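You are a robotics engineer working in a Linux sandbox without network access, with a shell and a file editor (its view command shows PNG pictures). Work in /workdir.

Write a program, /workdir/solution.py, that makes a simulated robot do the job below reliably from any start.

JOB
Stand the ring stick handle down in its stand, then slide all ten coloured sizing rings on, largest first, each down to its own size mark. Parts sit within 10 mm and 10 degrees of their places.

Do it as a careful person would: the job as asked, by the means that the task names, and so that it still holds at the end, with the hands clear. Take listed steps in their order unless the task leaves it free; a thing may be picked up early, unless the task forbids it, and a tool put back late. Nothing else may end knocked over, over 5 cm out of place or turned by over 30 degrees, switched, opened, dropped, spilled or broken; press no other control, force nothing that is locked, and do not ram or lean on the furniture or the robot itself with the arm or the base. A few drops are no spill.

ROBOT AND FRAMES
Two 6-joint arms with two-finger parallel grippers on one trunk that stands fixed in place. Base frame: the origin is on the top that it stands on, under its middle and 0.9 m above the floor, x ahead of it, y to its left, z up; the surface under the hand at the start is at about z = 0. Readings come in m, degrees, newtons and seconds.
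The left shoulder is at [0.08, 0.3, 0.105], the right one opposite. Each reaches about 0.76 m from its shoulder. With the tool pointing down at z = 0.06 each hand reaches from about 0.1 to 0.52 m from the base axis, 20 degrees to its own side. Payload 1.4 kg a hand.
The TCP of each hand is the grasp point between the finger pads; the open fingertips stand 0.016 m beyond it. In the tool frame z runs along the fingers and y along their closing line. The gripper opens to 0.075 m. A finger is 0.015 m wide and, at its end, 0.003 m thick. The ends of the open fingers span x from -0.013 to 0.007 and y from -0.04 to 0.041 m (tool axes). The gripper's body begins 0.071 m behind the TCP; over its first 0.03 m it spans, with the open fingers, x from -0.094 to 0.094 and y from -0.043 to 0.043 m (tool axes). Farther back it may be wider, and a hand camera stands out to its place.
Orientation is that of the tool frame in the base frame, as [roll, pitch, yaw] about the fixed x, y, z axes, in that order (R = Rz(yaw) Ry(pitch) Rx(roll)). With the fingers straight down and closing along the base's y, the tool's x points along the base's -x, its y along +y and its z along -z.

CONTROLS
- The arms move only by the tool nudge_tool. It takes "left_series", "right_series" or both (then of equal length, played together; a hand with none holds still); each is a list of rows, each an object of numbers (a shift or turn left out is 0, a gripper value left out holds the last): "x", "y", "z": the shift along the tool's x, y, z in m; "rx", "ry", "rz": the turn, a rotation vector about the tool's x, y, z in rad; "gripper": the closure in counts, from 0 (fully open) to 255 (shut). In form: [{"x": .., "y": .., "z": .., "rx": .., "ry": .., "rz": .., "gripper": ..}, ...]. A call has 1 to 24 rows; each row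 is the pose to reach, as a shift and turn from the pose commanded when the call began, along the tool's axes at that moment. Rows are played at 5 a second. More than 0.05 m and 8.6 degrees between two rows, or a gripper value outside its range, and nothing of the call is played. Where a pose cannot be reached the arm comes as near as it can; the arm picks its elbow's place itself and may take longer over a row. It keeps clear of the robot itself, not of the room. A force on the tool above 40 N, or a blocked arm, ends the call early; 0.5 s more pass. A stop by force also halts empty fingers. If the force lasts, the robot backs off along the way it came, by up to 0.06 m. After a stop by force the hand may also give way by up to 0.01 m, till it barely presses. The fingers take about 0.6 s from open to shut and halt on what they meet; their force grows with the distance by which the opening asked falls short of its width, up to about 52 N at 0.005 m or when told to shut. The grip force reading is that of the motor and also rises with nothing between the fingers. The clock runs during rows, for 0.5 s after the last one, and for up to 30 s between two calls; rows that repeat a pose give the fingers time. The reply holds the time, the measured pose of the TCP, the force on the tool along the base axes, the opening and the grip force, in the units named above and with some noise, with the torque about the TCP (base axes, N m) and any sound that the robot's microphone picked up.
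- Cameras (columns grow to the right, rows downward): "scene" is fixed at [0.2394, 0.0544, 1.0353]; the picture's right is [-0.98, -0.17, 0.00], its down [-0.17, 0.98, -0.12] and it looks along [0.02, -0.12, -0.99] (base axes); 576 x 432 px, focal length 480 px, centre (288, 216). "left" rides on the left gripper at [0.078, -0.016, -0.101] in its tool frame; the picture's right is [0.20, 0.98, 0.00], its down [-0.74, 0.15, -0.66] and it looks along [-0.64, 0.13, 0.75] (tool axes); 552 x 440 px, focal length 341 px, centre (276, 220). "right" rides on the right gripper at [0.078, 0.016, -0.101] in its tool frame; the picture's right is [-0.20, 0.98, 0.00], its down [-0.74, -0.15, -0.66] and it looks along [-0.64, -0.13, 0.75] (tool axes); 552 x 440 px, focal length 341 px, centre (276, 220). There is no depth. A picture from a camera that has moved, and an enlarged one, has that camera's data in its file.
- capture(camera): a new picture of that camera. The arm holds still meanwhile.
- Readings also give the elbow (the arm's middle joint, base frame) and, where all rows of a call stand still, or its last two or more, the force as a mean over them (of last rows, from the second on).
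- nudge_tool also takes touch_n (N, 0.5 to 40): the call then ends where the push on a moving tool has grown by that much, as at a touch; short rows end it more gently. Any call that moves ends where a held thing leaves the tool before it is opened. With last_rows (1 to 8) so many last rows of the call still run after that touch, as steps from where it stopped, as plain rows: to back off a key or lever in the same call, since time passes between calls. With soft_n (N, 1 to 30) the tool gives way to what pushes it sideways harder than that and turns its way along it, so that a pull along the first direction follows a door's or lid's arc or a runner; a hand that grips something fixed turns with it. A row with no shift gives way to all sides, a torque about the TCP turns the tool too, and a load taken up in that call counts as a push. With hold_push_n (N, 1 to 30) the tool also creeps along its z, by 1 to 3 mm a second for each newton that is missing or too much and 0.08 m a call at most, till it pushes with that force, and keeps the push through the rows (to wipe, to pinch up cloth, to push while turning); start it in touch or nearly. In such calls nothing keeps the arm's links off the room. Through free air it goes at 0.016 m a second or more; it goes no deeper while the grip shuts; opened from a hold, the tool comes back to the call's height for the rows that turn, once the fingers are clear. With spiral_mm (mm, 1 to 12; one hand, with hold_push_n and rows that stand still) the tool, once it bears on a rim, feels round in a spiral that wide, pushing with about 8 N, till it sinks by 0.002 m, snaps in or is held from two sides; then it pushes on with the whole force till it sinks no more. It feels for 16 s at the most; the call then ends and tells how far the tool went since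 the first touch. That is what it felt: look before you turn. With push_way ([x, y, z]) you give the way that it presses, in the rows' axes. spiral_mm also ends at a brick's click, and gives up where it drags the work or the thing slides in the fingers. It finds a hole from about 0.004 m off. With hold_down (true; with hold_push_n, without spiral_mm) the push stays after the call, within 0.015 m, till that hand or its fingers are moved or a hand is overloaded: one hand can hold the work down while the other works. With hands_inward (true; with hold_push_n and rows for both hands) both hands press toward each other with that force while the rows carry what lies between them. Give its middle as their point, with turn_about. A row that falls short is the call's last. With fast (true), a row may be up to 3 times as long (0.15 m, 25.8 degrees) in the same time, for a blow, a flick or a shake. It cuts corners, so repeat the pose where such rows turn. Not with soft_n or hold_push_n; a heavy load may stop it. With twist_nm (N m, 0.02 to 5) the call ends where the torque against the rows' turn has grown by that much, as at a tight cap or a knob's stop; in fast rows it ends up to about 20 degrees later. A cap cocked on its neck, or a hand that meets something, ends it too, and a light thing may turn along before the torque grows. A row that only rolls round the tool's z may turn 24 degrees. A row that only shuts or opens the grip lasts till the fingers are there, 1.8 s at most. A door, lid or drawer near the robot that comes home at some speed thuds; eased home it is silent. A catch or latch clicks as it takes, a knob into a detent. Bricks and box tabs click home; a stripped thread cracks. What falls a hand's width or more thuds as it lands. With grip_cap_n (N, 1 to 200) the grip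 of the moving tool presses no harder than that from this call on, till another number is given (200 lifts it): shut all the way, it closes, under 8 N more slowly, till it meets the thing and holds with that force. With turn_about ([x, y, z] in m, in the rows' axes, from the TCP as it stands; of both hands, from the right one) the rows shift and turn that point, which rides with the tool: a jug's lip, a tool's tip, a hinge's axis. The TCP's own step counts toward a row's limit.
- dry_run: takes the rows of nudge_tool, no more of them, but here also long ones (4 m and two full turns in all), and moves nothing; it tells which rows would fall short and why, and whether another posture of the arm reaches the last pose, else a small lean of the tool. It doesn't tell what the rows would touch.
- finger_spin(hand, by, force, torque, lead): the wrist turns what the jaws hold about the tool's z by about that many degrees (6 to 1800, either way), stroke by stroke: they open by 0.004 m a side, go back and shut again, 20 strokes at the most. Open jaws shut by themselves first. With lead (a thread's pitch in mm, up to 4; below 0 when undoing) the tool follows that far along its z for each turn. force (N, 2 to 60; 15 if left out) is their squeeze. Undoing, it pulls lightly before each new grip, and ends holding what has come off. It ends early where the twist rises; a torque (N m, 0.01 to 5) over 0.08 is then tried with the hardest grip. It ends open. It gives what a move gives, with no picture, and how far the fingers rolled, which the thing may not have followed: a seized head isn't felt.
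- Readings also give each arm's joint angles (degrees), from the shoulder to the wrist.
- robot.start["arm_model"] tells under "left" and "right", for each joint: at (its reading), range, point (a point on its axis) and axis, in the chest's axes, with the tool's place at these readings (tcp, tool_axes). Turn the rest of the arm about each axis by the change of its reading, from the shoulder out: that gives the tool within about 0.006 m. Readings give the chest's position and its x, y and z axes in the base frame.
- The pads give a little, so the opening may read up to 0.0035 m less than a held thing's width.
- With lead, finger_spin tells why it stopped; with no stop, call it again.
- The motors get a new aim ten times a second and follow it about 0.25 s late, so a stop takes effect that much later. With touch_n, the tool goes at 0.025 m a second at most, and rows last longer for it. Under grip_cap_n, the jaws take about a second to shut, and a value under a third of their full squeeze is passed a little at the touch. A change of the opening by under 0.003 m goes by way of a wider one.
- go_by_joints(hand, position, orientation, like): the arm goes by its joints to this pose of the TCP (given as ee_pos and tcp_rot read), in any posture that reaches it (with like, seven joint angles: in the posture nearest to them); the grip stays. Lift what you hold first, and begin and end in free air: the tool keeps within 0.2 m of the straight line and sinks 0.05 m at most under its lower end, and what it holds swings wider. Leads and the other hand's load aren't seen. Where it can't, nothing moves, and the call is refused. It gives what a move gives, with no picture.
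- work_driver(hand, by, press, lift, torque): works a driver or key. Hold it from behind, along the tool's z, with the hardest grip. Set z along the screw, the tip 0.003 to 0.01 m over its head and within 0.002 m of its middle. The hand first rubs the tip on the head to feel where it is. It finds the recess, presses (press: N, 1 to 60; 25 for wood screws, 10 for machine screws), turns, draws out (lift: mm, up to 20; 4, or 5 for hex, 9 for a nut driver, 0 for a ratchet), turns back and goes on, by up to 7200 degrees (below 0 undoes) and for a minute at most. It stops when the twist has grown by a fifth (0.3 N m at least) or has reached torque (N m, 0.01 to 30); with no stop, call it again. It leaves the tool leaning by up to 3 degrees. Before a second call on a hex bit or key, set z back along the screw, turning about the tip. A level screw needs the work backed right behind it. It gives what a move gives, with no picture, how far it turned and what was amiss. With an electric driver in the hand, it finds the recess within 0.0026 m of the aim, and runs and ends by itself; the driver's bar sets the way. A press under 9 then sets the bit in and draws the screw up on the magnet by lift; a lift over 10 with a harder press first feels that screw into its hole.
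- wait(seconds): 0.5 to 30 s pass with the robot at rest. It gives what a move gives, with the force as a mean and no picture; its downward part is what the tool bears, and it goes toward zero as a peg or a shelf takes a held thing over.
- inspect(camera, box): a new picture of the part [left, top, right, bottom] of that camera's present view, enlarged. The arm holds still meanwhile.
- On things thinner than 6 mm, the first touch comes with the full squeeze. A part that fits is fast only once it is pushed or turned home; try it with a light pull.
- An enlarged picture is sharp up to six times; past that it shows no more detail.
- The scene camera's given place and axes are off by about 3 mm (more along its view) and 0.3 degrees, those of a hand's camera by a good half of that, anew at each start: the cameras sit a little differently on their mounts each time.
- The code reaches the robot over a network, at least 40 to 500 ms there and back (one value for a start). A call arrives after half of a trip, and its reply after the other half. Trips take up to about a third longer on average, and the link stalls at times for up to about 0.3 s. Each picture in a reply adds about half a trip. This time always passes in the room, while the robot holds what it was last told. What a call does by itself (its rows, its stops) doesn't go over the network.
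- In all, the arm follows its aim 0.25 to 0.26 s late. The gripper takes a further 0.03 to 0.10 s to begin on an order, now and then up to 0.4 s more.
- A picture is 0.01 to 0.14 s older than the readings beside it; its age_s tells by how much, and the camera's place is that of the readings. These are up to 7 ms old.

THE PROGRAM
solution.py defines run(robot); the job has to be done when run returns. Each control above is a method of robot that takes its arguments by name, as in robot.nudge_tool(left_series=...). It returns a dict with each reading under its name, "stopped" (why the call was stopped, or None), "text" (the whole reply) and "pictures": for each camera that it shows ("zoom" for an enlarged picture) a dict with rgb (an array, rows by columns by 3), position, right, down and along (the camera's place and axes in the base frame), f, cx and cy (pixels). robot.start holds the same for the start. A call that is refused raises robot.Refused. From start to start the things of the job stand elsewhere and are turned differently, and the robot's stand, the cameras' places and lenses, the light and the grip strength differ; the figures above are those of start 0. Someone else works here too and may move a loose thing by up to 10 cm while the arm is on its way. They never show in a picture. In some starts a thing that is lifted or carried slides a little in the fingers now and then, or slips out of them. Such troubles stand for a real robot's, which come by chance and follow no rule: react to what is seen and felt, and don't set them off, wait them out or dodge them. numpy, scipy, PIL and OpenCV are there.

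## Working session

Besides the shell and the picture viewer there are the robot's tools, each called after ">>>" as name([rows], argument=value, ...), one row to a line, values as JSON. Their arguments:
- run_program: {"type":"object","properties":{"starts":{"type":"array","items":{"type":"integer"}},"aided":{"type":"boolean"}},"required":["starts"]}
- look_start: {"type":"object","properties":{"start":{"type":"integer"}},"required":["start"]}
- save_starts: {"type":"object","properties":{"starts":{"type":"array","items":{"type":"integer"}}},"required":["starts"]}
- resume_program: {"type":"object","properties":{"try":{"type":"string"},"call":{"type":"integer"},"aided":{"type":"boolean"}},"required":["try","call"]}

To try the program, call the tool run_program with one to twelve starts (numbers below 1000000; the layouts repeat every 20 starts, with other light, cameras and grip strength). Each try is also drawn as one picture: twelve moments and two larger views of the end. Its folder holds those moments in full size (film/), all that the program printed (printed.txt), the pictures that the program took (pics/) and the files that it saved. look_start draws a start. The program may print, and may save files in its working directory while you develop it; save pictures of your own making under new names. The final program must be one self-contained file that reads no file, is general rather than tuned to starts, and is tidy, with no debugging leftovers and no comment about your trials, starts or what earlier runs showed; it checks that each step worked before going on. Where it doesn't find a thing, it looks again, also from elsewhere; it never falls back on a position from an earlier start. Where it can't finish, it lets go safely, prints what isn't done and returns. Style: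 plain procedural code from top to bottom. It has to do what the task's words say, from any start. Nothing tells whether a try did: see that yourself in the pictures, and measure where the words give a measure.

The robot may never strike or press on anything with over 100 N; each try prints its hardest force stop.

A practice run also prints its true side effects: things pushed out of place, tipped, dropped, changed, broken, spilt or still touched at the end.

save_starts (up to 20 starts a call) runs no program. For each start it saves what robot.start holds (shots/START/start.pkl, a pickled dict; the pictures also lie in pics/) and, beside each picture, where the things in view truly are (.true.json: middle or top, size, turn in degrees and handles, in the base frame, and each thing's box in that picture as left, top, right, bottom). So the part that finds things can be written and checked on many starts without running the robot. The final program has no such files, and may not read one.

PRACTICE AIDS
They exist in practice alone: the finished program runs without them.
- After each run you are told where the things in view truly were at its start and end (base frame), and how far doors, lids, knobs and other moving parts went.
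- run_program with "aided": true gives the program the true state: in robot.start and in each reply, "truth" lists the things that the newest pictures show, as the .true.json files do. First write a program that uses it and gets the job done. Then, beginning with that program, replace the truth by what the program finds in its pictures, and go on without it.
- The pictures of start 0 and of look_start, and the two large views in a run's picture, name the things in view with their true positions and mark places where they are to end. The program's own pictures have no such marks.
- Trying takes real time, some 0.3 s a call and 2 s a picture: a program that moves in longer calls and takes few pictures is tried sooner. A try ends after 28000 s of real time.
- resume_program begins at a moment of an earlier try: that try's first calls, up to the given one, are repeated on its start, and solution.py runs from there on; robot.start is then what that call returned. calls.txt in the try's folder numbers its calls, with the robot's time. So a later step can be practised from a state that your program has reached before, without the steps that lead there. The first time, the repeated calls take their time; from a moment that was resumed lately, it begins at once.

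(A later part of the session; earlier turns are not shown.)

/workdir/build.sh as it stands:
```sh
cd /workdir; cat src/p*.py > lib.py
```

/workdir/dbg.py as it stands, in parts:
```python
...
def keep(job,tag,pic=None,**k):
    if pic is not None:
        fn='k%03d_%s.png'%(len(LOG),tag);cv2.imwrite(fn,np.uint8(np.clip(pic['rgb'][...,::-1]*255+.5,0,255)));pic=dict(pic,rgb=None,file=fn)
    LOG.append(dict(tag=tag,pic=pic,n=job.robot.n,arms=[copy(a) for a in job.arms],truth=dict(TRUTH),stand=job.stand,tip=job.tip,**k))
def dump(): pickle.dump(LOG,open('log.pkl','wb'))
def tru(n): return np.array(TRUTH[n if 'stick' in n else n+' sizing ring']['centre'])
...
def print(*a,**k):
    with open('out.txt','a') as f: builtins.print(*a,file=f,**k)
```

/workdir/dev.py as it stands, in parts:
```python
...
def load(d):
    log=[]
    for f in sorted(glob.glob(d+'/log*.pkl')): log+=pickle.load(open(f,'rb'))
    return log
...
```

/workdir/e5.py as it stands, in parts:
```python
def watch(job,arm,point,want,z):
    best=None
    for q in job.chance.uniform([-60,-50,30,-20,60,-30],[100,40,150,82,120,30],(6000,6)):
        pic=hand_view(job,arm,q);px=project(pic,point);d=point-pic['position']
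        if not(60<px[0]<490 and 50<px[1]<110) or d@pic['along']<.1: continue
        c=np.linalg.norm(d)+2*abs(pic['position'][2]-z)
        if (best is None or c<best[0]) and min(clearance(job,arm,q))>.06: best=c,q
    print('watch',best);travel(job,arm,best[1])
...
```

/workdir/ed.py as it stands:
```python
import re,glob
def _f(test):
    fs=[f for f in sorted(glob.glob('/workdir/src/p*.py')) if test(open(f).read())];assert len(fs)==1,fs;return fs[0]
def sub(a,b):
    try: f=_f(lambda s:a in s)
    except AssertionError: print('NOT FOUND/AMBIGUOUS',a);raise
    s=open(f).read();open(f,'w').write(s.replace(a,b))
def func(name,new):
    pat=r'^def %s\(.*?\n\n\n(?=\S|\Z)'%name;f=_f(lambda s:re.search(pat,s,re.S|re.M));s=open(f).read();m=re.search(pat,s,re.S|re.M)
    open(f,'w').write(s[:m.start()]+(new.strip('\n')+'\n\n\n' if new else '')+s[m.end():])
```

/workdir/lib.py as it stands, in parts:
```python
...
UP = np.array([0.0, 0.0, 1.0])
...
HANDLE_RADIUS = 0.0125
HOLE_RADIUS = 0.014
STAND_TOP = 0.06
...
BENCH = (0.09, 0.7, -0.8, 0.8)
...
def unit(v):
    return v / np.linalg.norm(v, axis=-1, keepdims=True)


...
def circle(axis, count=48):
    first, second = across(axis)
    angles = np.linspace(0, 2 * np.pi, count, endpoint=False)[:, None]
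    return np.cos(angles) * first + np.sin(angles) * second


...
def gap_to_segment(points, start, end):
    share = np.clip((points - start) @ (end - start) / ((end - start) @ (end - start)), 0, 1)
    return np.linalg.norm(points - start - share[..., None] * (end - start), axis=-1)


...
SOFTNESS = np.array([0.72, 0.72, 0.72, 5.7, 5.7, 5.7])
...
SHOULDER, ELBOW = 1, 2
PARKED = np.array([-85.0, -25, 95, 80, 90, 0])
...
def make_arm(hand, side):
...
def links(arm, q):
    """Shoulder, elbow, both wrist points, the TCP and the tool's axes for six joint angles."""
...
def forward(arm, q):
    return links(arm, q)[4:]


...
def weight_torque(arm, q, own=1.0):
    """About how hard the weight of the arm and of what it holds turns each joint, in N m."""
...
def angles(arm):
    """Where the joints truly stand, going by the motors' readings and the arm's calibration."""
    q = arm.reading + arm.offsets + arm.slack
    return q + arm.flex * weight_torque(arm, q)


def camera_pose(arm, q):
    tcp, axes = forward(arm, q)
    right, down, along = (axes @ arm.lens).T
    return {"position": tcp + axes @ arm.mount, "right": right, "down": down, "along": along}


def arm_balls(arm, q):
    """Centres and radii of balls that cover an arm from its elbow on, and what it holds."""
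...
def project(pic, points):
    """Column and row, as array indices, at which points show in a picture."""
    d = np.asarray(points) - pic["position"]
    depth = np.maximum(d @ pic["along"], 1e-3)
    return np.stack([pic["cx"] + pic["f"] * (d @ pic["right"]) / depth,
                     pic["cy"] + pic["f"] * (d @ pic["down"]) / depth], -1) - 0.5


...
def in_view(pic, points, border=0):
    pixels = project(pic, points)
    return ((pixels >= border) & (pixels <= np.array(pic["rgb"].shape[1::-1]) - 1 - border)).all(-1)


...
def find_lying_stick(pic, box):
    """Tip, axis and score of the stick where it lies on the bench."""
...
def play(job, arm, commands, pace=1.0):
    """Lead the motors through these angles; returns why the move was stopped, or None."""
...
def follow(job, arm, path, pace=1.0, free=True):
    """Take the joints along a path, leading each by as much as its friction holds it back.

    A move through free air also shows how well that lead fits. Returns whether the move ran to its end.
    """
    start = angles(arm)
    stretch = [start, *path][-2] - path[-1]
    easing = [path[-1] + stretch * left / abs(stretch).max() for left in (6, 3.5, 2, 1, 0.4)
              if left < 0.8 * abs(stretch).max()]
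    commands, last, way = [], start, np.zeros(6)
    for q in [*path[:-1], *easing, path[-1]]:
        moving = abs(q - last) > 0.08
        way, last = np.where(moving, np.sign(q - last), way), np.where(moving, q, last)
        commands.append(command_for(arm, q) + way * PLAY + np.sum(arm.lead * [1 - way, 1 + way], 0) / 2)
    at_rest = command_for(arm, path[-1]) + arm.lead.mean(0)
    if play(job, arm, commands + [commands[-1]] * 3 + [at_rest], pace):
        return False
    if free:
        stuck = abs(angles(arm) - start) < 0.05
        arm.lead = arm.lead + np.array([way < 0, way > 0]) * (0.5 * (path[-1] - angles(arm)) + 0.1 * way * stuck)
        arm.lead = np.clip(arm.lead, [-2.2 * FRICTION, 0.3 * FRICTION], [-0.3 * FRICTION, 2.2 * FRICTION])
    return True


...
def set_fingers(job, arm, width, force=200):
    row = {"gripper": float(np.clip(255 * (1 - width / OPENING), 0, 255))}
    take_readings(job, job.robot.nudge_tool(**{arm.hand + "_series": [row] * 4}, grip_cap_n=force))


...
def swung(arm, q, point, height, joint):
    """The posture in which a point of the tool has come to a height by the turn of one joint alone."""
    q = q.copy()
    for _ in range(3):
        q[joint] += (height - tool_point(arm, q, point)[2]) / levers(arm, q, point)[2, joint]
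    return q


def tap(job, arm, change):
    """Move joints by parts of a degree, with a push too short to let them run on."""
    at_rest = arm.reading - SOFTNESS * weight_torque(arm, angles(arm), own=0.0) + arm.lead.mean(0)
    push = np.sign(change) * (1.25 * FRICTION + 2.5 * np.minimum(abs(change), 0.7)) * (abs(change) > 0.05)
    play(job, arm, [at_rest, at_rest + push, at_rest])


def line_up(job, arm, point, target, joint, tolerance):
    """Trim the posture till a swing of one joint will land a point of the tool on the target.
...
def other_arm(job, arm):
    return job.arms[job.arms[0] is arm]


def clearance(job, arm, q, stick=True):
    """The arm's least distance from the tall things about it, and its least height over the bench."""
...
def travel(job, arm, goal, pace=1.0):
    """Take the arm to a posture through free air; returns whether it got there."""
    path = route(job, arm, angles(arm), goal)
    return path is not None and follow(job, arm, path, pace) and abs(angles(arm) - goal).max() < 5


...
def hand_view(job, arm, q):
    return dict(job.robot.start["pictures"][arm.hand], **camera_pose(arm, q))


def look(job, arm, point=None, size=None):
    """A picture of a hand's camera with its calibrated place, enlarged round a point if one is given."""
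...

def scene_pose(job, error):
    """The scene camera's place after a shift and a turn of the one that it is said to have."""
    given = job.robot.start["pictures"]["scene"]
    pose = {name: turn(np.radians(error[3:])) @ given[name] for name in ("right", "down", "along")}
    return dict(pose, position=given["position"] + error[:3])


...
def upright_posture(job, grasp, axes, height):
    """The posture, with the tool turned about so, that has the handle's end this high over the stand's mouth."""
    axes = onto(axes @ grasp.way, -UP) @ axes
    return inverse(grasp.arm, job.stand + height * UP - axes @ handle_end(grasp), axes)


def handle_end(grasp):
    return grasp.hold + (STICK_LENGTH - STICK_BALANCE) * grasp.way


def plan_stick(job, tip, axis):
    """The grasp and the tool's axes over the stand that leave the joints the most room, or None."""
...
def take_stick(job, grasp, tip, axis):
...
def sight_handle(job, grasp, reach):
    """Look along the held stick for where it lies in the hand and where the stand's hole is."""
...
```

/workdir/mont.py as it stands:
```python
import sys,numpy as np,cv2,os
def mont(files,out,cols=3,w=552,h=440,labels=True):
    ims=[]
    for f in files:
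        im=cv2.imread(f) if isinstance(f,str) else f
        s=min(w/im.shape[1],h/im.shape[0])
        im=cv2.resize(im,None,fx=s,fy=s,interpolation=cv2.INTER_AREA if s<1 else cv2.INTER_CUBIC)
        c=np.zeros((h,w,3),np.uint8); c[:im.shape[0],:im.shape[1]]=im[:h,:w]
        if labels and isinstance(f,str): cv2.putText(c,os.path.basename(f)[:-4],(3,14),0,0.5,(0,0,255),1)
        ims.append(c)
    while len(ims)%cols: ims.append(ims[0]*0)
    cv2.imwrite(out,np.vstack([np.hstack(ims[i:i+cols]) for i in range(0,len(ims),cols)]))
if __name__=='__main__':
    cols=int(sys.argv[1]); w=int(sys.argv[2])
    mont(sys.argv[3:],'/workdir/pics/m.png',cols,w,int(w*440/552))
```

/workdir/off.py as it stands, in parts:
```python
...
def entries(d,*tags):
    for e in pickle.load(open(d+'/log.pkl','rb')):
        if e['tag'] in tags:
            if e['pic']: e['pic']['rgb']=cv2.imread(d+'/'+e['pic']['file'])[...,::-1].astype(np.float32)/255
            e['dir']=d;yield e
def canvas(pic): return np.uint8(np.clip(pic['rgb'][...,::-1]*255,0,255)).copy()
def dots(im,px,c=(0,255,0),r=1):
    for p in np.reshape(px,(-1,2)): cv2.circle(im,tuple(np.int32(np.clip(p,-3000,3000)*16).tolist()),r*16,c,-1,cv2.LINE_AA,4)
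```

View /workdir/pics/m.png

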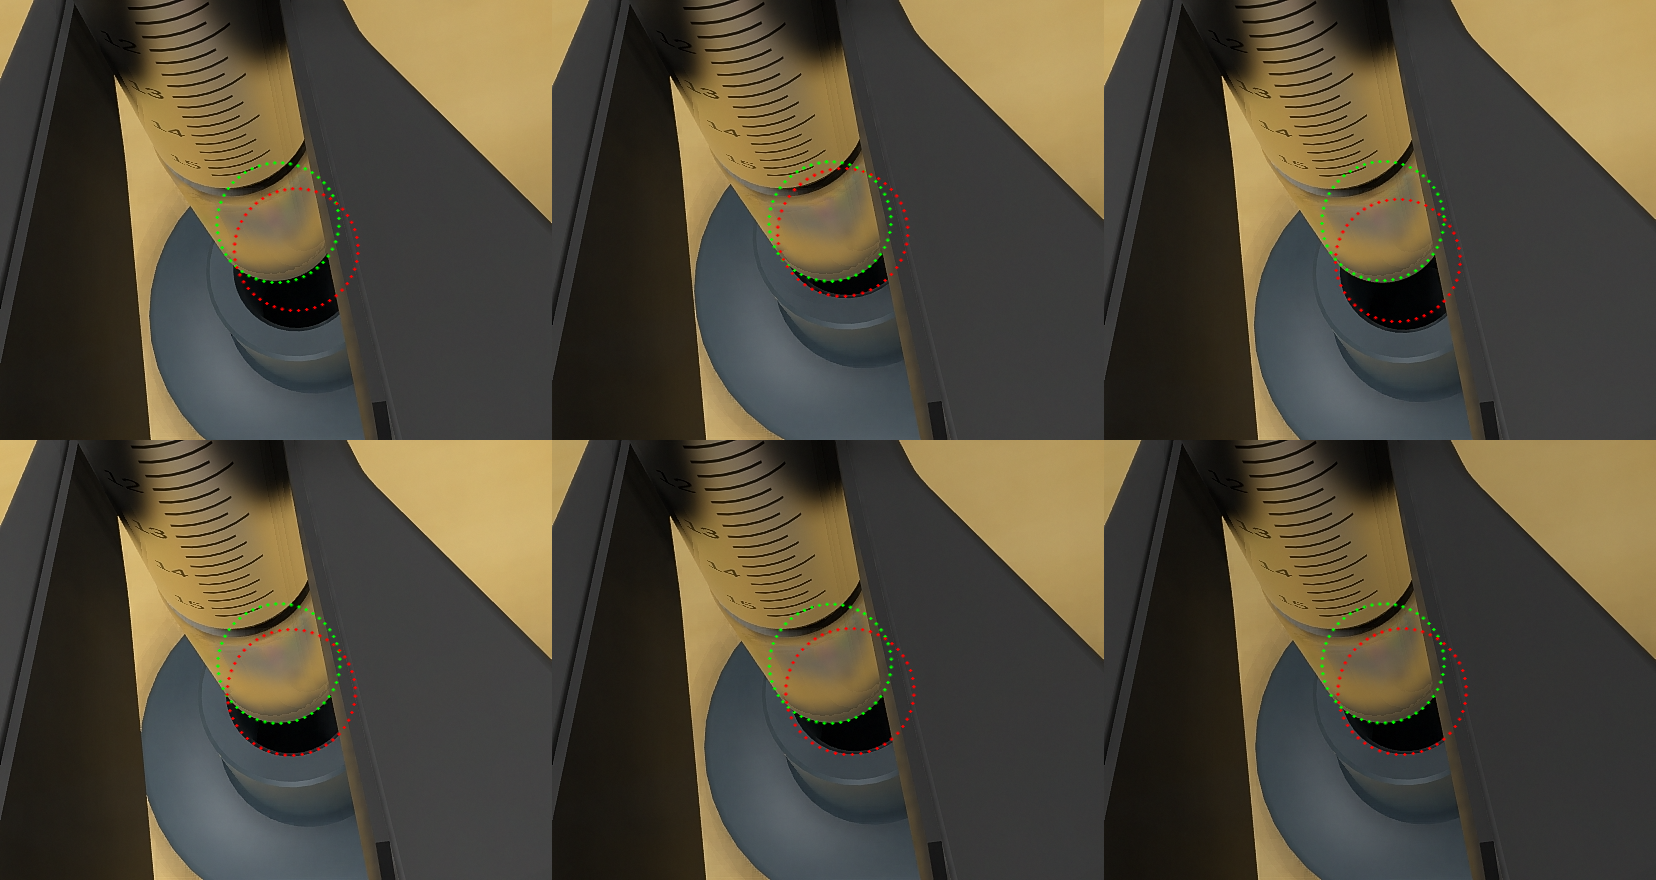

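```bash
cd /workdir; python3 - <<'E'
from ed import *
sub('''def scene_pose(job, error):''','''def watch(job, worker, postures, point, height):
    """Bring the idle hand's camera to where it sees a point from the side, past the working arm."""
    arm, before = other_arm(job, worker), worker.reading
    centres, radii = arm_balls(worker, postures[0])
    beside = np.linalg.norm(centres - point, axis=1) > 0.05
    own_way = unit((point - camera_pose(worker, postures[0])["position"])[:2])
    options = []
    for q in job.chance.uniform([-30, -50, 30, -30, 50, -20], [110, 40, 150, 82, 130, 20], (5000, 6)):
        pic = hand_view(job, arm, q)
        way = point - pic["position"]
        if in_view(pic, point, 50) and project(pic, point)[1] < 0.65 * pic["cy"]:
            options.append((max(np.linalg.norm(way), 0.25) + abs(pic["position"][2] - height)
                            + 0.5 * (unit(way[:2]) @ own_way) ** 2, q, pic["position"]))
    for _, q, eye in sorted(options, key=lambda option: option[0]):
        room = []
        for worker.reading in postures:
            room.append(min(clearance(job, arm, q)))
        worker.reading = before
        if min(room) > 0.06 and (gap_to_segment(centres, eye, point) - radii)[beside].min() > 0.01:
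            return travel(job, arm, q)
    return False


def scene_pose(job, error):''')
sub('''    play(job, arm, [at_rest, at_rest + push, at_rest])
''','''    r0=arm.reading  # DEBUG
    play(job, arm, [at_rest, at_rest + push, at_rest])
    print('         tap',change.round(2),push.round(2),(arm.reading-r0).round(1),(np.array(job.robot.last[arm.hand+'_ee_pos'])-forward(make_arm(arm.hand,arm.side),arm.reading)[0])*1e3)  # DEBUG
''')
E
cat > e7.py <<'E'
def main(job):
    tip,axis,s=find_lying_stick(job.above,BENCH)
    for arm in job.arms: set_fingers(job, arm, 0.042)
    grasp, axes = plan_stick(job, tip, axis);arm=grasp.arm;other=other_arm(job,arm)
    take_stick(job, grasp, tip, axis)
    travel(job, arm, upright_posture(job, grasp, axes, 0.035), 0.6)
    print(watch(job,arm,[angles(arm),upright_posture(job, grasp, axes, -.05)],job.stand,.15),other.reading)
    def pics(tag):
        tcp,ax=forward(arm,angles(arm));end=tcp+ax@handle_end(grasp)
        keep(job,'side',look(job,other,job.stand+.01*UP,.06),end=end,way=ax@grasp.way,grasp=copy(grasp),axes=axes);print(tag,job.robot.n,arm.reading,arm.command-arm.reading,(end-job.stand)*1e3,job.robot.last[arm.hand+'_force'])
    for k in range(2):
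        follow(job, arm, [upright_posture(job, grasp, axes, 0.024)], 0.3)
        sight_handle(job, grasp, 0.012);pics('24')
        follow(job, arm, [upright_posture(job, grasp, axes, 0.012)], 0.3)
        sight_handle(job, grasp, 0.003);pics('12')
        line_up(job, arm, handle_end(grasp), job.stand, SHOULDER, 0.0004)
        sight_handle(job, grasp, 0.003);pics('lined')
        follow(job, arm, [swung(arm, angles(arm), handle_end(grasp), STAND_TOP, SHOULDER)], 0.08, free=False);pics('0')
        follow(job, arm, [swung(arm, angles(arm), handle_end(grasp), STAND_TOP-.01, SHOULDER)], 0.08, free=False);pics('-10')
E
sh build.sh; cat lib.py dbg.py e7.py > solution.py
```

```text
(no output)
```

>>> run_program(starts=[3], aided=true)

```text
start 3: the program ran to its end; ended at 300 s after 155 calls; force stops 0; side effects: ring stick is still touched; picture: runs/015_start3/film.png
truly, at the start (base frame, m): ring stick stand middle [0.296, 0.023, 0.03], turned -167.0 degrees; ring stick middle [0.437, -0.136, 0.01], turned 90.0 degrees; black sizing ring middle [0.424, -0.024, 0.004], turned -4.0 degrees; blue sizing ring middle [0.269, 0.206, 0.004], turned 33.0 degrees; purple sizing ring middle [0.407, 0.054, 0.004], turned -176.0 degrees; green sizing ring middle [0.281, 0.126, 0.004], turned -23.0 degrees; white sizing ring middle [0.254, -0.082, 0.004], turned -146.0 degrees; orange sizing ring middle [0.497, -0.022, 0.004], turned -93.0 degrees; yellow sizing ring middle [0.209, -0.062, 0.01], turned 34.0 degrees; red sizing ring middle [0.35, -0.296, 0.004], turned -165.0 degrees; pink sizing ring middle [0.215, -0.387, 0.01], turned -104.0 degrees; brass wire spool middle [0.452, 0.27, 0.011], turned -90.0 degrees; wrapped bead ring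 middle [0.405, 0.387, 0.004], turned -90.0 degrees; wire tail middle [0.431, 0.378, 0.0], turned -90.0 degrees; brass wire middle [0.525, -0.28, 0.001]; steel bench block middle [0.28, 0.4, 0.01], turned -82.0 degrees
truly, at the end (base frame, m): ring stick stand middle [0.296, 0.023, 0.03], turned -167.0 degrees; ring stick middle [0.29, 0.03, 0.204], turned -107.0 degrees; black sizing ring middle [0.424, -0.024, 0.004], turned -4.0 degrees; blue sizing ring middle [0.269, 0.206, 0.004], turned 33.0 degrees; purple sizing ring middle [0.407, 0.054, 0.004], turned -176.0 degrees; green sizing ring middle [0.281, 0.126, 0.004], turned -23.0 degrees; teal sizing ring middle [0.152, 0.066, 0.01], turned -114.0 degrees; white sizing ring middle [0.254, -0.082, 0.004], turned -146.0 degrees; orange sizing ring middle [0.497, -0.022, 0.004], turned -93.0 degrees; yellow sizing ring middle [0.209, -0.062, 0.01], turned 34.0 degrees; red sizing ring middle [0.35, -0.296, 0.004], turned -165.0 degrees; pink sizing ring middle [0.215, -0.387, 0.01], turned -104.0 degrees; ring size board middle [0.176, 0.017, 0.003], turned -88.0 degrees; brass wire spool middle [0.452, 0.27, 0.011], turned -90.0 degrees; steel bench block middle [0.28, 0.4, 0.01], turned -82.0 degrees; stone bead middle [0.457, 0.028, 0.003], turned -94.0 degrees
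truly, parts that move: chain-nose pliers handle turns from 34 (shut) to 0 (open) degrees: 34 at the start, 34 to 34 on the way, 34 at the end; green ring box lid turns from 0 (shut) to 95 (open) degrees: -0 at the start, -0 to -0 on the way, -0 at the end; wire nippers handle turns from 20 (shut) to 0 (open) degrees: 20 at the start, 20 to 20 on the way, 20 at the end
```

```bash
cd /workdir; cat runs/015_start3/out.txt | cut -c1-220; cat > t.py <<'E'
from off import *
ims=[]
for e in list(entries('runs/015_start3','side'))[:10]:
    pic=e['pic'];im=canvas(pic)
    dots(im,project(pic,e['end']+HANDLE_RADIUS*circle(e['way'])));dots(im,project(pic,e['stand']+HOLE_RADIUS*circle(UP)),(0,0,255))
    ims.append(im)
print(pic['position'],pic['f'])
mont.mont([ims[i] for i in (0,2,3,4,8,9)],'pics/m.png',3)
E
python3 t.py
```

```text
mount [ 0.0798 -0.0163 -0.1003] [0. 0. 0.]
mount [ 0.0773  0.0147 -0.1015] [-0.0001  0.     -0.0001]
[ 8  6  7  7  7  3  7  2  3 12  1 14  1  8  3  1  4  4  4  3  9 14  8  9  2  3  5  4]
off [-0.0002 -0.0019  0.    ] [0.0008 0.0007 0.    ] [ 0.0003 -0.002   0.03  ]
   collar 0.68086838722229 [-0.0023 -0.0001  0.    ]
         tap [ 0.03 -0.    0.   -0.01 -0.47  0.06] [ 0.    0.    0.   -0.   -2.24  1.2 ] [ 0.  -0.1  0.  -0.1 -0.2  0.1] [-0.2694 -0.165  -0.3308]
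      line_up [1.7 1. ]
   touch 0.0016220107055695734
True [ 14.8   8.6  90.1  84.6  77.2 -12.8]
   handle 0.43 0.67 0.49 [1.9246 0.0524 0.007 ] [0.5639 0.5616 0.0126] [-3.1975  1.2524  0.    ] [0.092, 0.384] 0.08932071877270417
24 120 [ 76.8  16.9  94.9  64.2 148.5 -91.3] [-0.0544 -0.7263 -0.0779 -0.6542  3.4802 -0.3581] [ 3.9957  3.0868 29.3333] [-0.8, 4.9, -1.5]
   handle 0.41 0.67 0.45 [-0.163   0.0327 -0.0004] [-0.0284 -0.0669 -0.0014] [-0.437   0.8287  0.    ] [0.078, 0.369] 0.07488186247863486
12 123 [ 78.   18.2  97.4  62.6 150.  -89. ] [-0.0989 -0.7236 -0.4261 -0.1039  3.2973 -0.6474] [ 0.7764  2.3621 14.8805] [0.0, 2.1, -1.5]
         tap [ 0.   -0.    0.    0.21 -0.11 -0.02] [ 0.    0.    0.    1.59 -1.35 -0.  ] [0. 0. 0. 0. 0. 0.] [-0.1366  0.013   0.2745]
         tap [ 0.01 -0.    0.    0.32 -0.17 -0.03] [ 0.    0.    0.    1.85 -1.49 -0.  ] [0. 0. 0. 0. 0. 0.] [-0.1366  0.013   0.3745]
         tap [ 0.01 -0.    0.    0.48 -0.25 -0.05] [ 0.    0.    0.    2.25 -1.7  -1.19] [0.1 0.  0.  0.2 0.  0. ] [ 0.3906 -0.1913  0.3841]
         tap [-0.01  0.    0.    0.06  0.1  -0.01] [-0.    0.    0.    1.21  1.3  -0.  ] [ 0.   0.   0.   0.   0.1 -0.1] [ 0.2992 -0.2421  0.2912]
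      line_up [0.9 0.9 0.9 0.4 0.2]
   handle 0.39 0.67 0.50 [ 0.0114 -0.0344 -0.0003] [-0.0224 -0.0135 -0.0004] [-0.2999  0.0535 -0.    ] [0.078, 0.37] 0.07513632261479836
lined 129 [ 78.1  18.2  97.4  62.8 150.1 -89.1] [ 0.0836 -0.8322 -0.6852 -0.267   3.3255 -0.1885] [ 0.5771  1.7801 15.136 ] [1.1, -1.8, -3.7]
0 131 [ 78.1  20.7  97.4  63.  150.2 -89. ] [-0.0164 -0.8159 -0.6549 -0.3406  3.3223 -0.3438] [ 0.4204 -0.504   0.4776] [0.4, -3.5, -3.7]
-10 133 [ 78.1  22.1  97.3  63.  150.5 -89.1] [-0.0164 -0.485  -0.542  -0.0676  3.1201 -0.1168] [ 1.0907 -1.3774 -6.5046] [0.5, -4.1, -2.9]
   handle 0.38 0.71 0.62 [-0.6138  0.4644 -0.0102] [-0.1724  0.0391 -0.0017] [-0.6737 -0.5863  0.    ] [0.087, 0.378] 0.08368806711056442
24 136 [ 77.9  18.3  95.4  65.3 150.3 -90. ] [ 0.0657 -1.1106 -0.7623  0.1135  2.87    0.4246] [ 1.3463  1.0602 23.6863] [-0.2, 0.7, -4.1]
   handle 0.38 0.71 0.61 [ 0.6135 -0.4914  0.0107] [0.0047 0.0012 0.0001] [0.2563 0.8286 0.    ] [0.077, 0.369] 0.07437906584412997
12 139 [ 77.8  18.   98.   62.1 150.3 -89.8] [-0.0375 -0.8817 -0.8793  0.4341  2.2926  0.1893] [ 1.7912  0.3318 14.3791] [0.1, -0.9, -3.6]
         tap [ 0.03 -0.    0.   -0.14 -0.57  0.02] [ 0.    0.    0.   -1.4  -2.48  0.  ] [ 0.   0.   0.  -0.3  0.  -0.1] [ 0.0992 -0.0516  0.0853]
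         tap [ 0.03 -0.    0.    0.13 -0.57 -0.01] [ 0.    0.    0.    1.39 -2.5  -0.  ] [ 0.   0.   0.   0.   0.  -0.1] [ 0.0829 -0.0266  0.1823]
         tap [ 0.04 -0.    0.    0.17 -0.86 -0.01] [ 0.    0.    0.    1.48 -2.81 -0.  ] [0. 0. 0. 0. 0. 0.] [ 0.2829 -0.1266  0.1823]
         tap [ 0.06 -0.    0.    0.25 -1.29 -0.02] [ 0.66  0.    0.    1.69 -2.81 -0.  ] [0. 0. 0. 0. 0. 0.] [ 0.1829 -0.0266  0.1823]
         tap [ 0.1  -0.    0.    0.37 -1.94 -0.03] [ 0.74  0.    0.    2.   -2.81 -0.  ] [0.  0.  0.  0.2 0.  0. ] [0.0701 0.0763 0.2974]
         tap [ 0.03 -0.    0.   -0.08 -0.57  0.01] [ 0.    0.    0.   -1.27 -2.49  0.  ] [0.  0.  0.  0.  0.  0.1] [0.3863 0.0514 0.3001]
         tap [ 0.05 -0.    0.   -0.09 -0.85  0.01] [ 0.    0.    0.   -1.29 -2.81  0.  ] [-0.1  0.   0.  -0.3  0.  -0.1] [-0.0008  0.3862  0.3742]
         tap [ 0.04 -0.    0.    0.17 -0.78 -0.01] [ 0.    0.    0.    1.48 -2.81 -0.  ] [ 0.   0.   0.  -0.1  0.   0. ] [0.0553 0.0849 0.3657]
         tap [ 0.06 -0.    0.    0.4  -1.18 -0.04] [ 0.64  0.    0.    2.06 -2.81 -0.  ] [0.  0.  0.  0.  0.  0.1] [-0.0284  0.2598  0.469 ]
         tap [ 0.09 -0.    0.    0.65 -1.77 -0.06] [ 0.71  0.    0.    2.68 -2.81 -1.22] [ 0.   0.   0.   0.3  0.  -0.2] [0.1707 0.114  0.4872]
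      line_up [2.  1.7 1.7 1.7 1.7 1.9 1.9 2.4 2.4 2.5]
   handle 0.39 0.70 0.59 [-0.0489  0.0215 -0.0003] [-0.0015 -0.0211 -0.0001] [ 0.4278 -0.6486 -0.    ] [0.078, 0.369] 0.07442327620362493
lined 151 [ 77.7  18.   98.   61.9 150.3 -90.1] [-0.0313 -0.8997 -0.7536 -0.3707  3.0007  0.1598] [ 2.0344  1.036  14.4231] [-0.7, 0.2, -2.4]
0 153 [ 77.7  20.   97.9  62.  150.4 -90. ] [ 0.0687 -0.4992 -0.6232 -0.0407  2.8992 -0.0917] [ 2.1103 -0.0361  3.187 ] [-0.9, -0.9, -2.6]
-10 155 [ 77.8  21.4  97.9  62.1 150.6 -90. ] [-0.0313 -0.1027 -0.709   0.0313  2.799   0.0341] [ 2.3532 -1.6063 -4.5448] [0.1, -3.4, -2.7]
[0.225 0.248 0.251] 1807.5
```

View /workdir/pics/m.png

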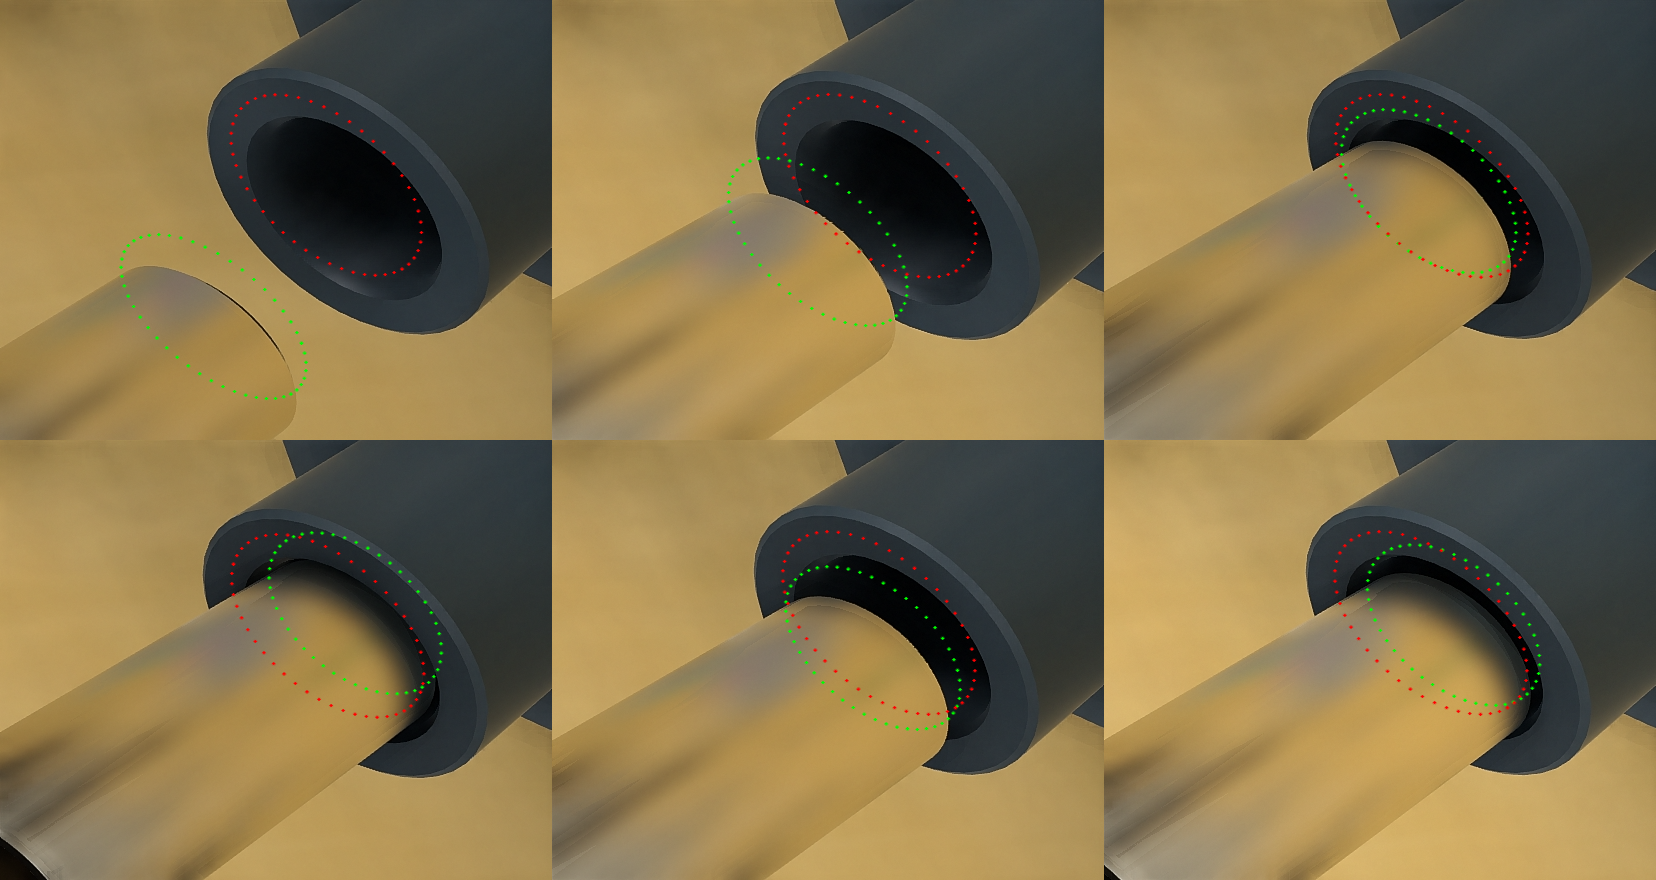

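```bash
cd /workdir; python3 - <<'E'
from ed import *
sub('''    if free:
        stuck''','''    if free: FR.append((arm.hand,start,path[-1],angles(arm),way,commands[-1]-arm.reading,weight_torque(arm,path[-1]),weight_torque(arm,path[-1],0),np.array(job.robot.last[arm.hand+'_ee_pos'])-forward(make_arm(arm.hand,arm.side),np.array(job.robot.last[arm.hand+'_joint angles'])[[0,1,3,4,5,6]])[0]))  # DEBUG
    if free:
        stuck''')
s=open('dbg.py').read().replace("LOG=[];","LOG=[];FR=[];").replace("def dump(): ","def dump(): pickle.dump(FR,open('fr.pk','wb'));");open('dbg.py','w').write(s)
E
cat > e8.py <<'E'
def main(job):
    for arm in job.arms:
        n=0
        while n<25:
            q=job.chance.uniform([-40,-30,30,-20,50,-80],[30,60,130,82,130,80])
            if min(clearance(job,arm,q))>.1: travel(job,arm,q);n+=1
        travel(job,arm,PARKED)
E
sh build.sh; cat lib.py dbg.py e8.py > solution.py
```

```text
(no output)
```

>>> run_program(starts=[22,26], aided=true)

```text
start 22: the program ran to its end; ended at 436 s after 170 calls; force stops 0; side effects: none; picture: runs/016_start22/film.png
truly, at the start (base frame, m): ring stick stand middle [0.354, 0.066, 0.03], turned 84.0 degrees; ring stick middle [0.487, -0.336, 0.01], turned 90.0 degrees; black sizing ring middle [0.204, -0.04, 0.01], turned 132.0 degrees; blue sizing ring middle [0.399, -0.109, 0.004], turned 125.0 degrees; purple sizing ring middle [0.321, -0.283, 0.004], turned -50.0 degrees; green sizing ring middle [0.478, -0.233, 0.004], turned -65.0 degrees; teal sizing ring middle [0.425, -0.158, 0.004], turned 74.0 degrees; white sizing ring middle [0.423, -0.668, 0.004], turned 141.0 degrees; orange sizing ring middle [0.509, -0.435, 0.004], turned 31.0 degrees;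 yellow sizing ring middle [0.251, -0.229, 0.009], turned 36.0 degrees; red sizing ring middle [0.417, -0.51, 0.004], turned -41.0 degrees; pink sizing ring middle [0.416, -0.282, 0.004], turned 121.0 degrees; green ring box lid middle [0.42, 0.34, 0.032], turned to -0.0 degrees (shut 0.0, open 95.0); ring box middle [0.42, 0.34, 0.012], turned -90.0 degrees; steel bench block middle [0.33, 0.2, 0.01], turned -82.0 degrees; wrapped bead ring middle [0.455, 0.187, 0.004], turned -90.0 degrees
truly, at the end (base frame, m): ring stick stand middle [0.354, 0.066, 0.03], turned 84.0 degrees; ring stick middle [0.487, -0.336, 0.01], turned 90.0 degrees; black sizing ring middle [0.204, -0.04, 0.01], turned 132.0 degrees; blue sizing ring middle [0.399, -0.109, 0.004], turned 125.0 degrees; purple sizing ring middle [0.321, -0.283, 0.004], turned -50.0 degrees; green sizing ring middle [0.478, -0.233, 0.004], turned -65.0 degrees; white sizing ring middle [0.423, -0.668, 0.004], turned 141.0 degrees; orange sizing ring middle [0.509, -0.435, 0.004], turned 31.0 degrees; yellow sizing ring middle [0.251, -0.229, 0.009], turned 36.0 degrees; red sizing ring middle [0.417, -0.51, 0.004], turned -41.0 degrees; pink sizing ring middle [0.416, -0.282, 0.004], turned 121.0 degrees; ring size board middle [0.226, -0.465, 0.003], turned -90.0 degrees; rawhide mallet middle [0.263, 0.391, 0.019], turned 86.0 degrees; green ring box lid middle [0.42, 0.34, 0.032], turned to -0.0 degrees (shut 0.0, open 95.0)
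truly, parts that move: green ring box lid turns from 0 (shut) to 95 (open) degrees: -0 at the start, -0 to -0 on the way, -0 at the end; wire nippers handle turns from 20 (shut) to 0 (open) degrees: 20 at the start, 20 to 20 on the way, 20 at the end; chain-nose pliers handle turns from 34 (shut) to 0 (open) degrees: 34 at the start, 34 to 34 on the way, 34 at the end

start 26: the program ran to its end; ended at 412 s after 163 calls; force stops 0; side effects: none; picture: runs/016_start26/film.png
truly, at the start (base frame, m): ring stick stand middle [0.581, 0.204, 0.03], turned 172.0 degrees; ring stick middle [0.487, 0.064, 0.01], turned 90.0 degrees; black sizing ring middle [0.218, 0.094, 0.004], turned 50.0 degrees; blue sizing ring middle [0.344, 0.415, 0.004], turned -140.0 degrees; green sizing ring middle [0.396, 0.007, 0.004], turned 93.0 degrees; orange sizing ring middle [0.438, -0.002, 0.004], turned 89.0 degrees; red sizing ring middle [0.392, 0.113, 0.004], turned -144.0 degrees; pink sizing ring middle [0.313, 0.08, 0.004], turned 95.0 degrees; ring size board middle [0.226, 0.265, 0.003], turned -90.0 degrees; wire nippers handle middle [0.555, 0.376, 0.007], turned to 20.0 degrees (shut 20.0, open 0.0); wire nippers middle [0.575, 0.345, 0.007], turned -142.0 degrees; chain-nose pliers handle middle [0.584, -0.251, 0.005], turned to 34.0 degrees (shut 34.0, open 0.0); chain-nose pliers middle [0.585, -0.292, 0.005], turned -170.0 degrees; brass wire spool middle [0.502, 0.47, 0.011], turned -90.0 degrees; bench brush middle [0.341, -0.512, 0.008], turned 5.0 degrees; brass wire middle [0.575, -0.08, 0.001]
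truly, at the end (base frame, m): ring stick stand middle [0.581, 0.204, 0.03], turned 172.0 degrees; ring stick middle [0.487, 0.064, 0.01], turned 90.0 degrees; black sizing ring middle [0.218, 0.094, 0.004], turned 50.0 degrees; blue sizing ring middle [0.344, 0.415, 0.004], turned -140.0 degrees; green sizing ring middle [0.396, 0.007, 0.004], turned 93.0 degrees; teal sizing ring middle [0.323, 0.331, 0.004], turned 47.0 degrees; white sizing ring middle [0.388, -0.101, 0.004], turned -79.0 degrees; orange sizing ring middle [0.438, -0.002, 0.004], turned 89.0 degrees; red sizing ring middle [0.392, 0.113, 0.004], turned -144.0 degrees; pink sizing ring middle [0.313, 0.08, 0.004], turned 95.0 degrees; polishing cloth middle [0.344, -0.656, 0.009], its own corners [[0.28, -0.606, 0.005], [0.277, -0.688, 0.001], [0.425, -0.721, 0.001], [0.388, -0.571, 0.001]], 67% lying open
truly, parts that move: wire nippers handle turns from 20 (shut) to 0 (open) degrees: 20 at the start, 20 to 20 on the way, 20 at the end; chain-nose pliers handle turns from 34 (shut) to 0 (open) degrees: 34 at the start, 34 to 34 on the way, 34 at the end; green ring box lid turns from 0 (shut) to 95 (open) degrees: -0 at the start, -0 to -0 on the way, -0 at the end
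```

```bash
cd /workdir; cat > t.py <<'E'
from off import *
import matplotlib
E
python3 t.py; cat > t.py <<'E'
from off import *
ims=[]
for d in ('runs/016_start22','runs/016_start26'):
    F=pickle.load(open(d+'/fr.pk','rb'))
    print('ee',np.mean([f[8] for f in F],0)*1e3,np.std([f[8] for f in F],0)*1e3)
    for j in range(6):
        im=np.full((300,270,3),255,np.uint8)
        for h in ('left','right'):
            G=[f for f in F if f[0]==h and abs(f[2][j]-f[1][j])>4]
            w=np.array([f[4][j] for f in G]);y=np.array([f[5][j] for f in G]);t=np.array([f[6][j] for f in G])*SOFTNESS[j]
            A=np.column_stack([w,w*abs(t),t,np.ones_like(t)]);c=np.linalg.lstsq(A,y,rcond=None)[0]
            print(d[-2:],h[0],j+1,len(G),c,np.std(A@c-y).round(2),t.min().round(1),t.max().round(1))
            for a,b,ww in zip(t,y,w): cv2.circle(im,(int(135+a*15),int(150-b*60)),2,(255,0,0) if h=='left' else (0,0,255),-1)
        cv2.line(im,(0,150),(270,150),0);cv2.line(im,(135,0),(135,300),0);cv2.line(im,(0,90),(270,90),(200,)*3);cv2.line(im,(0,210),(270,210),(200,)*3)
        ims.append(im)
mont.mont(ims,'pics/m.png',6,270,300)
E
python3 t.py
```

```text
ee [-0.003  0.007  0.026] [0.202 0.233 0.275]
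22 l 1 38 [0.691 0.    0.    0.037] 0.3 0.0 0.0
22 r 1 43 [0.603 0.    0.    0.009] 0.17 0.0 0.0
22 l 2 37 [ 0.499  0.153 -0.015 -0.055] 0.18 -2.7 7.3
22 r 2 39 [ 0.322  0.179 -0.03  -0.063] 0.26 -1.2 8.6
22 l 3 40 [-0.194  0.348 -0.235  0.613] 0.54 -0.1 4.1
22 r 3 35 [ 0.12   0.19  -0.168  0.543] 0.36 2.8 4.3
22 l 4 34 [ 0.772  0.017  0.007 -0.032] 0.24 -0.4 7.7
22 r 4 34 [ 0.752  0.026 -0.004 -0.046] 0.26 -3.1 7.8
22 l 5 38 [ 0.712  0.15  -0.292  0.056] 0.23 -1.1 1.1
22 r 5 39 [ 0.918  0.095 -0.268 -0.041] 0.15 -1.2 1.0
22 l 6 34 [ 0.991  0.     0.    -0.068] 0.19 -0.0 0.0
22 r 6 35 [ 0.925 -0.    -0.    -0.001] 0.15 -0.0 0.0
ee [0.033 0.033 0.056] [0.26  0.221 0.277]
26 l 1 46 [ 7.256  0.     0.    -6.928] 22.37 0.0 0.0
26 r 1 40 [ 0.578  0.     0.    -0.095] 0.5 0.0 0.0
26 l 2 36 [ 3.47   0.614 -1.789 11.393] 16.08 -3.1 8.4
26 r 2 40 [ 0.24   0.234 -0.062 -0.065] 0.19 -1.9 8.3
26 l 3 38 [-25.963   8.116   7.067 -22.193] 10.61 -0.4 4.3
26 r 3 36 [ 0.373  0.123 -0.055  0.129] 0.29 1.3 4.3
26 l 4 35 [6.377 0.607 2.012 1.477] 29.55 -1.1 7.8
26 r 4 34 [ 0.979  0.016  0.025 -0.183] 0.23 -0.9 7.9
26 l 5 33 [-1.065  6.367  3.532 -1.698] 6.12 -0.9 1.1
26 r 5 37 [ 0.631  0.175 -0.11   0.017] 0.17 -0.7 1.2
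26 l 6 38 [7.262 0.    0.    6.464] 21.43 -0.0 0.0
26 r 6 37 [ 0.878  0.    -0.     0.008] 0.16 -0.0 0.0Traceback (most recent call last):
  File "/workdir/t.py", line 2, in <module>
    import matplotlib
ModuleNotFoundError: No module named 'matplotlib'
```

View /workdir/pics/m.png

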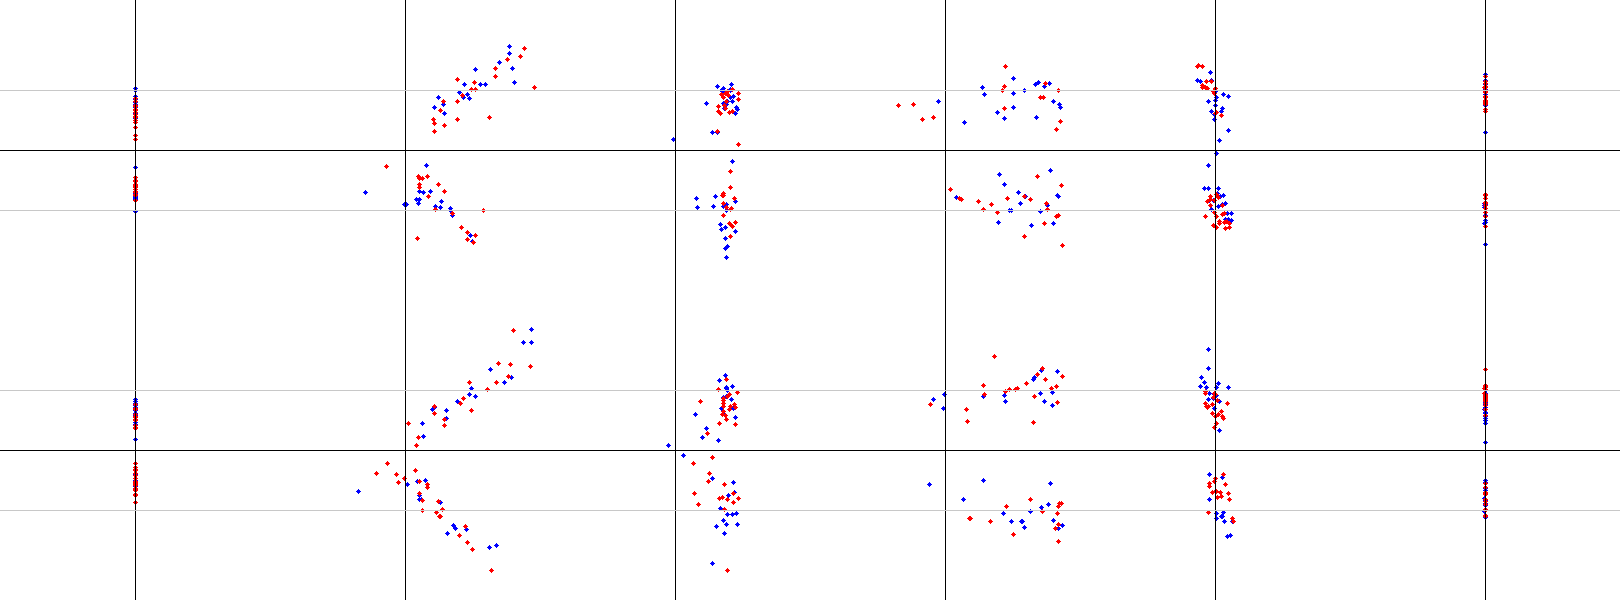

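```bash
cd /workdir; cat runs/016_start26/out.txt; cat > t.py <<'E'
from off import *
F=pickle.load(open('runs/016_start26/fr.pk','rb'))
for i,f in enumerate(F):
    if abs(f[5]).max()>3: print(i,f[0],f[1].round(),f[2].round(),f[3].round(),forward(make_arm('left',1),f[2])[0],forward(make_arm('left',1),f[3])[0],links(make_arm('left',1),f[1])[3],links(make_arm('left',1),f[2])[3])
for d in ('22','26'):
  F=pickle.load(open('runs/016_start%s/fr.pk'%d,'rb'))
  for j in range(6):
    G=[f for f in F if abs(f[2][j]-f[1][j])>2 and abs(f[5]).max()<3]
    r=np.array([abs(f[2][j]-f[1][j])/abs(f[2]-f[1]).max() for f in G]);y=np.array([f[5][j]*f[4][j]-.19*abs(f[6][j])*.72*(j<3) for f in G])
    print(d,j+1,[(y[(r>a)&(r<=b)].mean().round(2).item(),y[(r>a)&(r<=b)].std().round(2).item()) for a,b in((0,.2),(.2,.5),(.5,1))])
E
python3 t.py
```

```text
mount [ 0.0785 -0.017  -0.0996] [0.0001 0.     0.0001]
mount [ 0.0753  0.015  -0.0984] [-0.0001  0.     -0.0001]
[11 10  2  6  2  7  0  7  0  4  4  6  1  3  5  5  4  3  4  0  5  9  8  3  1  3  1  2]
off [0.001  0.0005 0.    ] [0.0004 0.0003 0.    ] [0.002 0.001 0.03 ]
41 left [-38. -29.  34.  78.  90.  43.] [-32. -29.  50.  73.  98.  64.] [-25. -29.  50.  73. 106.  64.] [0.207 0.376 0.552] [0.206 0.379 0.549] [0.003 0.256 0.594] [0.057 0.298 0.582]
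60 left [ 19. -30.  37. -17. 106. -67.] [ -5.   6.  34.  -6.  78. -26.] [ 23. -16.  37. -14.  98. -64.] [0.389 0.313 0.771] [0.113 0.347 0.837] [-0.088  0.35   0.657] [0.262 0.318 0.654]
61 left [ 23. -16.  37. -14.  98. -64.] [ 16.  23.  62.  38. 101.  32.] [ 25. -16.  37. -14.  98. -65.] [0.585 0.157 0.264] [0.113 0.346 0.838] [0.052 0.304 0.682] [0.468 0.182 0.388]
62 left [ 25. -16.  37. -14.  98. -65.] [-25. -28.  50.  82.  84. -24.] [  8. -87. 116. -33.  87. -71.] [0.203 0.369 0.491] [-0.114  0.357  0.605] [0.052 0.304 0.682] [0.066 0.303 0.571]
63 left [  8. -87. 116. -33.  87. -71.] [-21.  20.  42.  80. 106. -42.] [  1. -31.  19.  12. 107. -76.] [0.418 0.515 0.322] [-0.153  0.392  0.779] [-0.121  0.325  0.436] [0.382 0.422 0.462]
64 left [  1. -31.  19.  12. 107. -76.] [ -6. -26. 124.  -0. 108.  37.] [ 37. -42.  80. -54.  61. -29.] [0.442 0.367 0.305] [-0.036  0.294  0.764] [-0.166  0.303  0.632] [0.286 0.323 0.361]
65 left [ 37. -42.  80. -54.  61. -29.] [-85. -25.  95.  80.  90.   0.] [ 65. -80.  93. -43. 122. -52.] [0.077 0.499 0.254] [0.03  0.638 0.587] [0.004 0.342 0.603] [0.074 0.455 0.42 ]
74 right [ 29. -15.  97.  23.  97.   4.] [ 11. -29.  53.  63.  97. -13.] [ 14. -29.  54.  63. 100. -13.] [0.241 0.298 0.55 ] [0.242 0.295 0.549] [0.286 0.175 0.436] [0.073 0.298 0.587]
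22 1 [(0.64, 0.15), (0.65, 0.21), (0.63, 0.3)]
22 2 [(0.3, 0.24), (0.28, 0.25), (0.35, 0.37)]
22 3 [(0.25, 0.21), (0.18, 0.39), (0.11, 0.76)]
22 4 [(0.78, 0.21), (0.79, 0.2), (0.96, 0.27)]
22 5 [(0.83, 0.24), (0.87, 0.25), (1.04, 0.29)]
22 6 [(0.86, 0.12), (1.0, 0.21), (0.96, 0.17)]
26 1 [(0.53, 0.1), (0.53, 0.26), (0.57, 0.14)]
26 2 [(0.34, 0.26), (0.26, 0.21), (0.39, 0.34)]
26 3 [(-0.02, 0.19), (0.13, 0.36), (0.3, 0.34)]
26 4 [(0.81, 0.2), (1.02, 0.22), (1.12, 0.2)]
26 5 [(0.67, 0.29), (0.88, 0.24), (0.88, 0.28)]
26 6 [(0.7, 0.15), (0.86, 0.12), (0.84, 0.19)]
```

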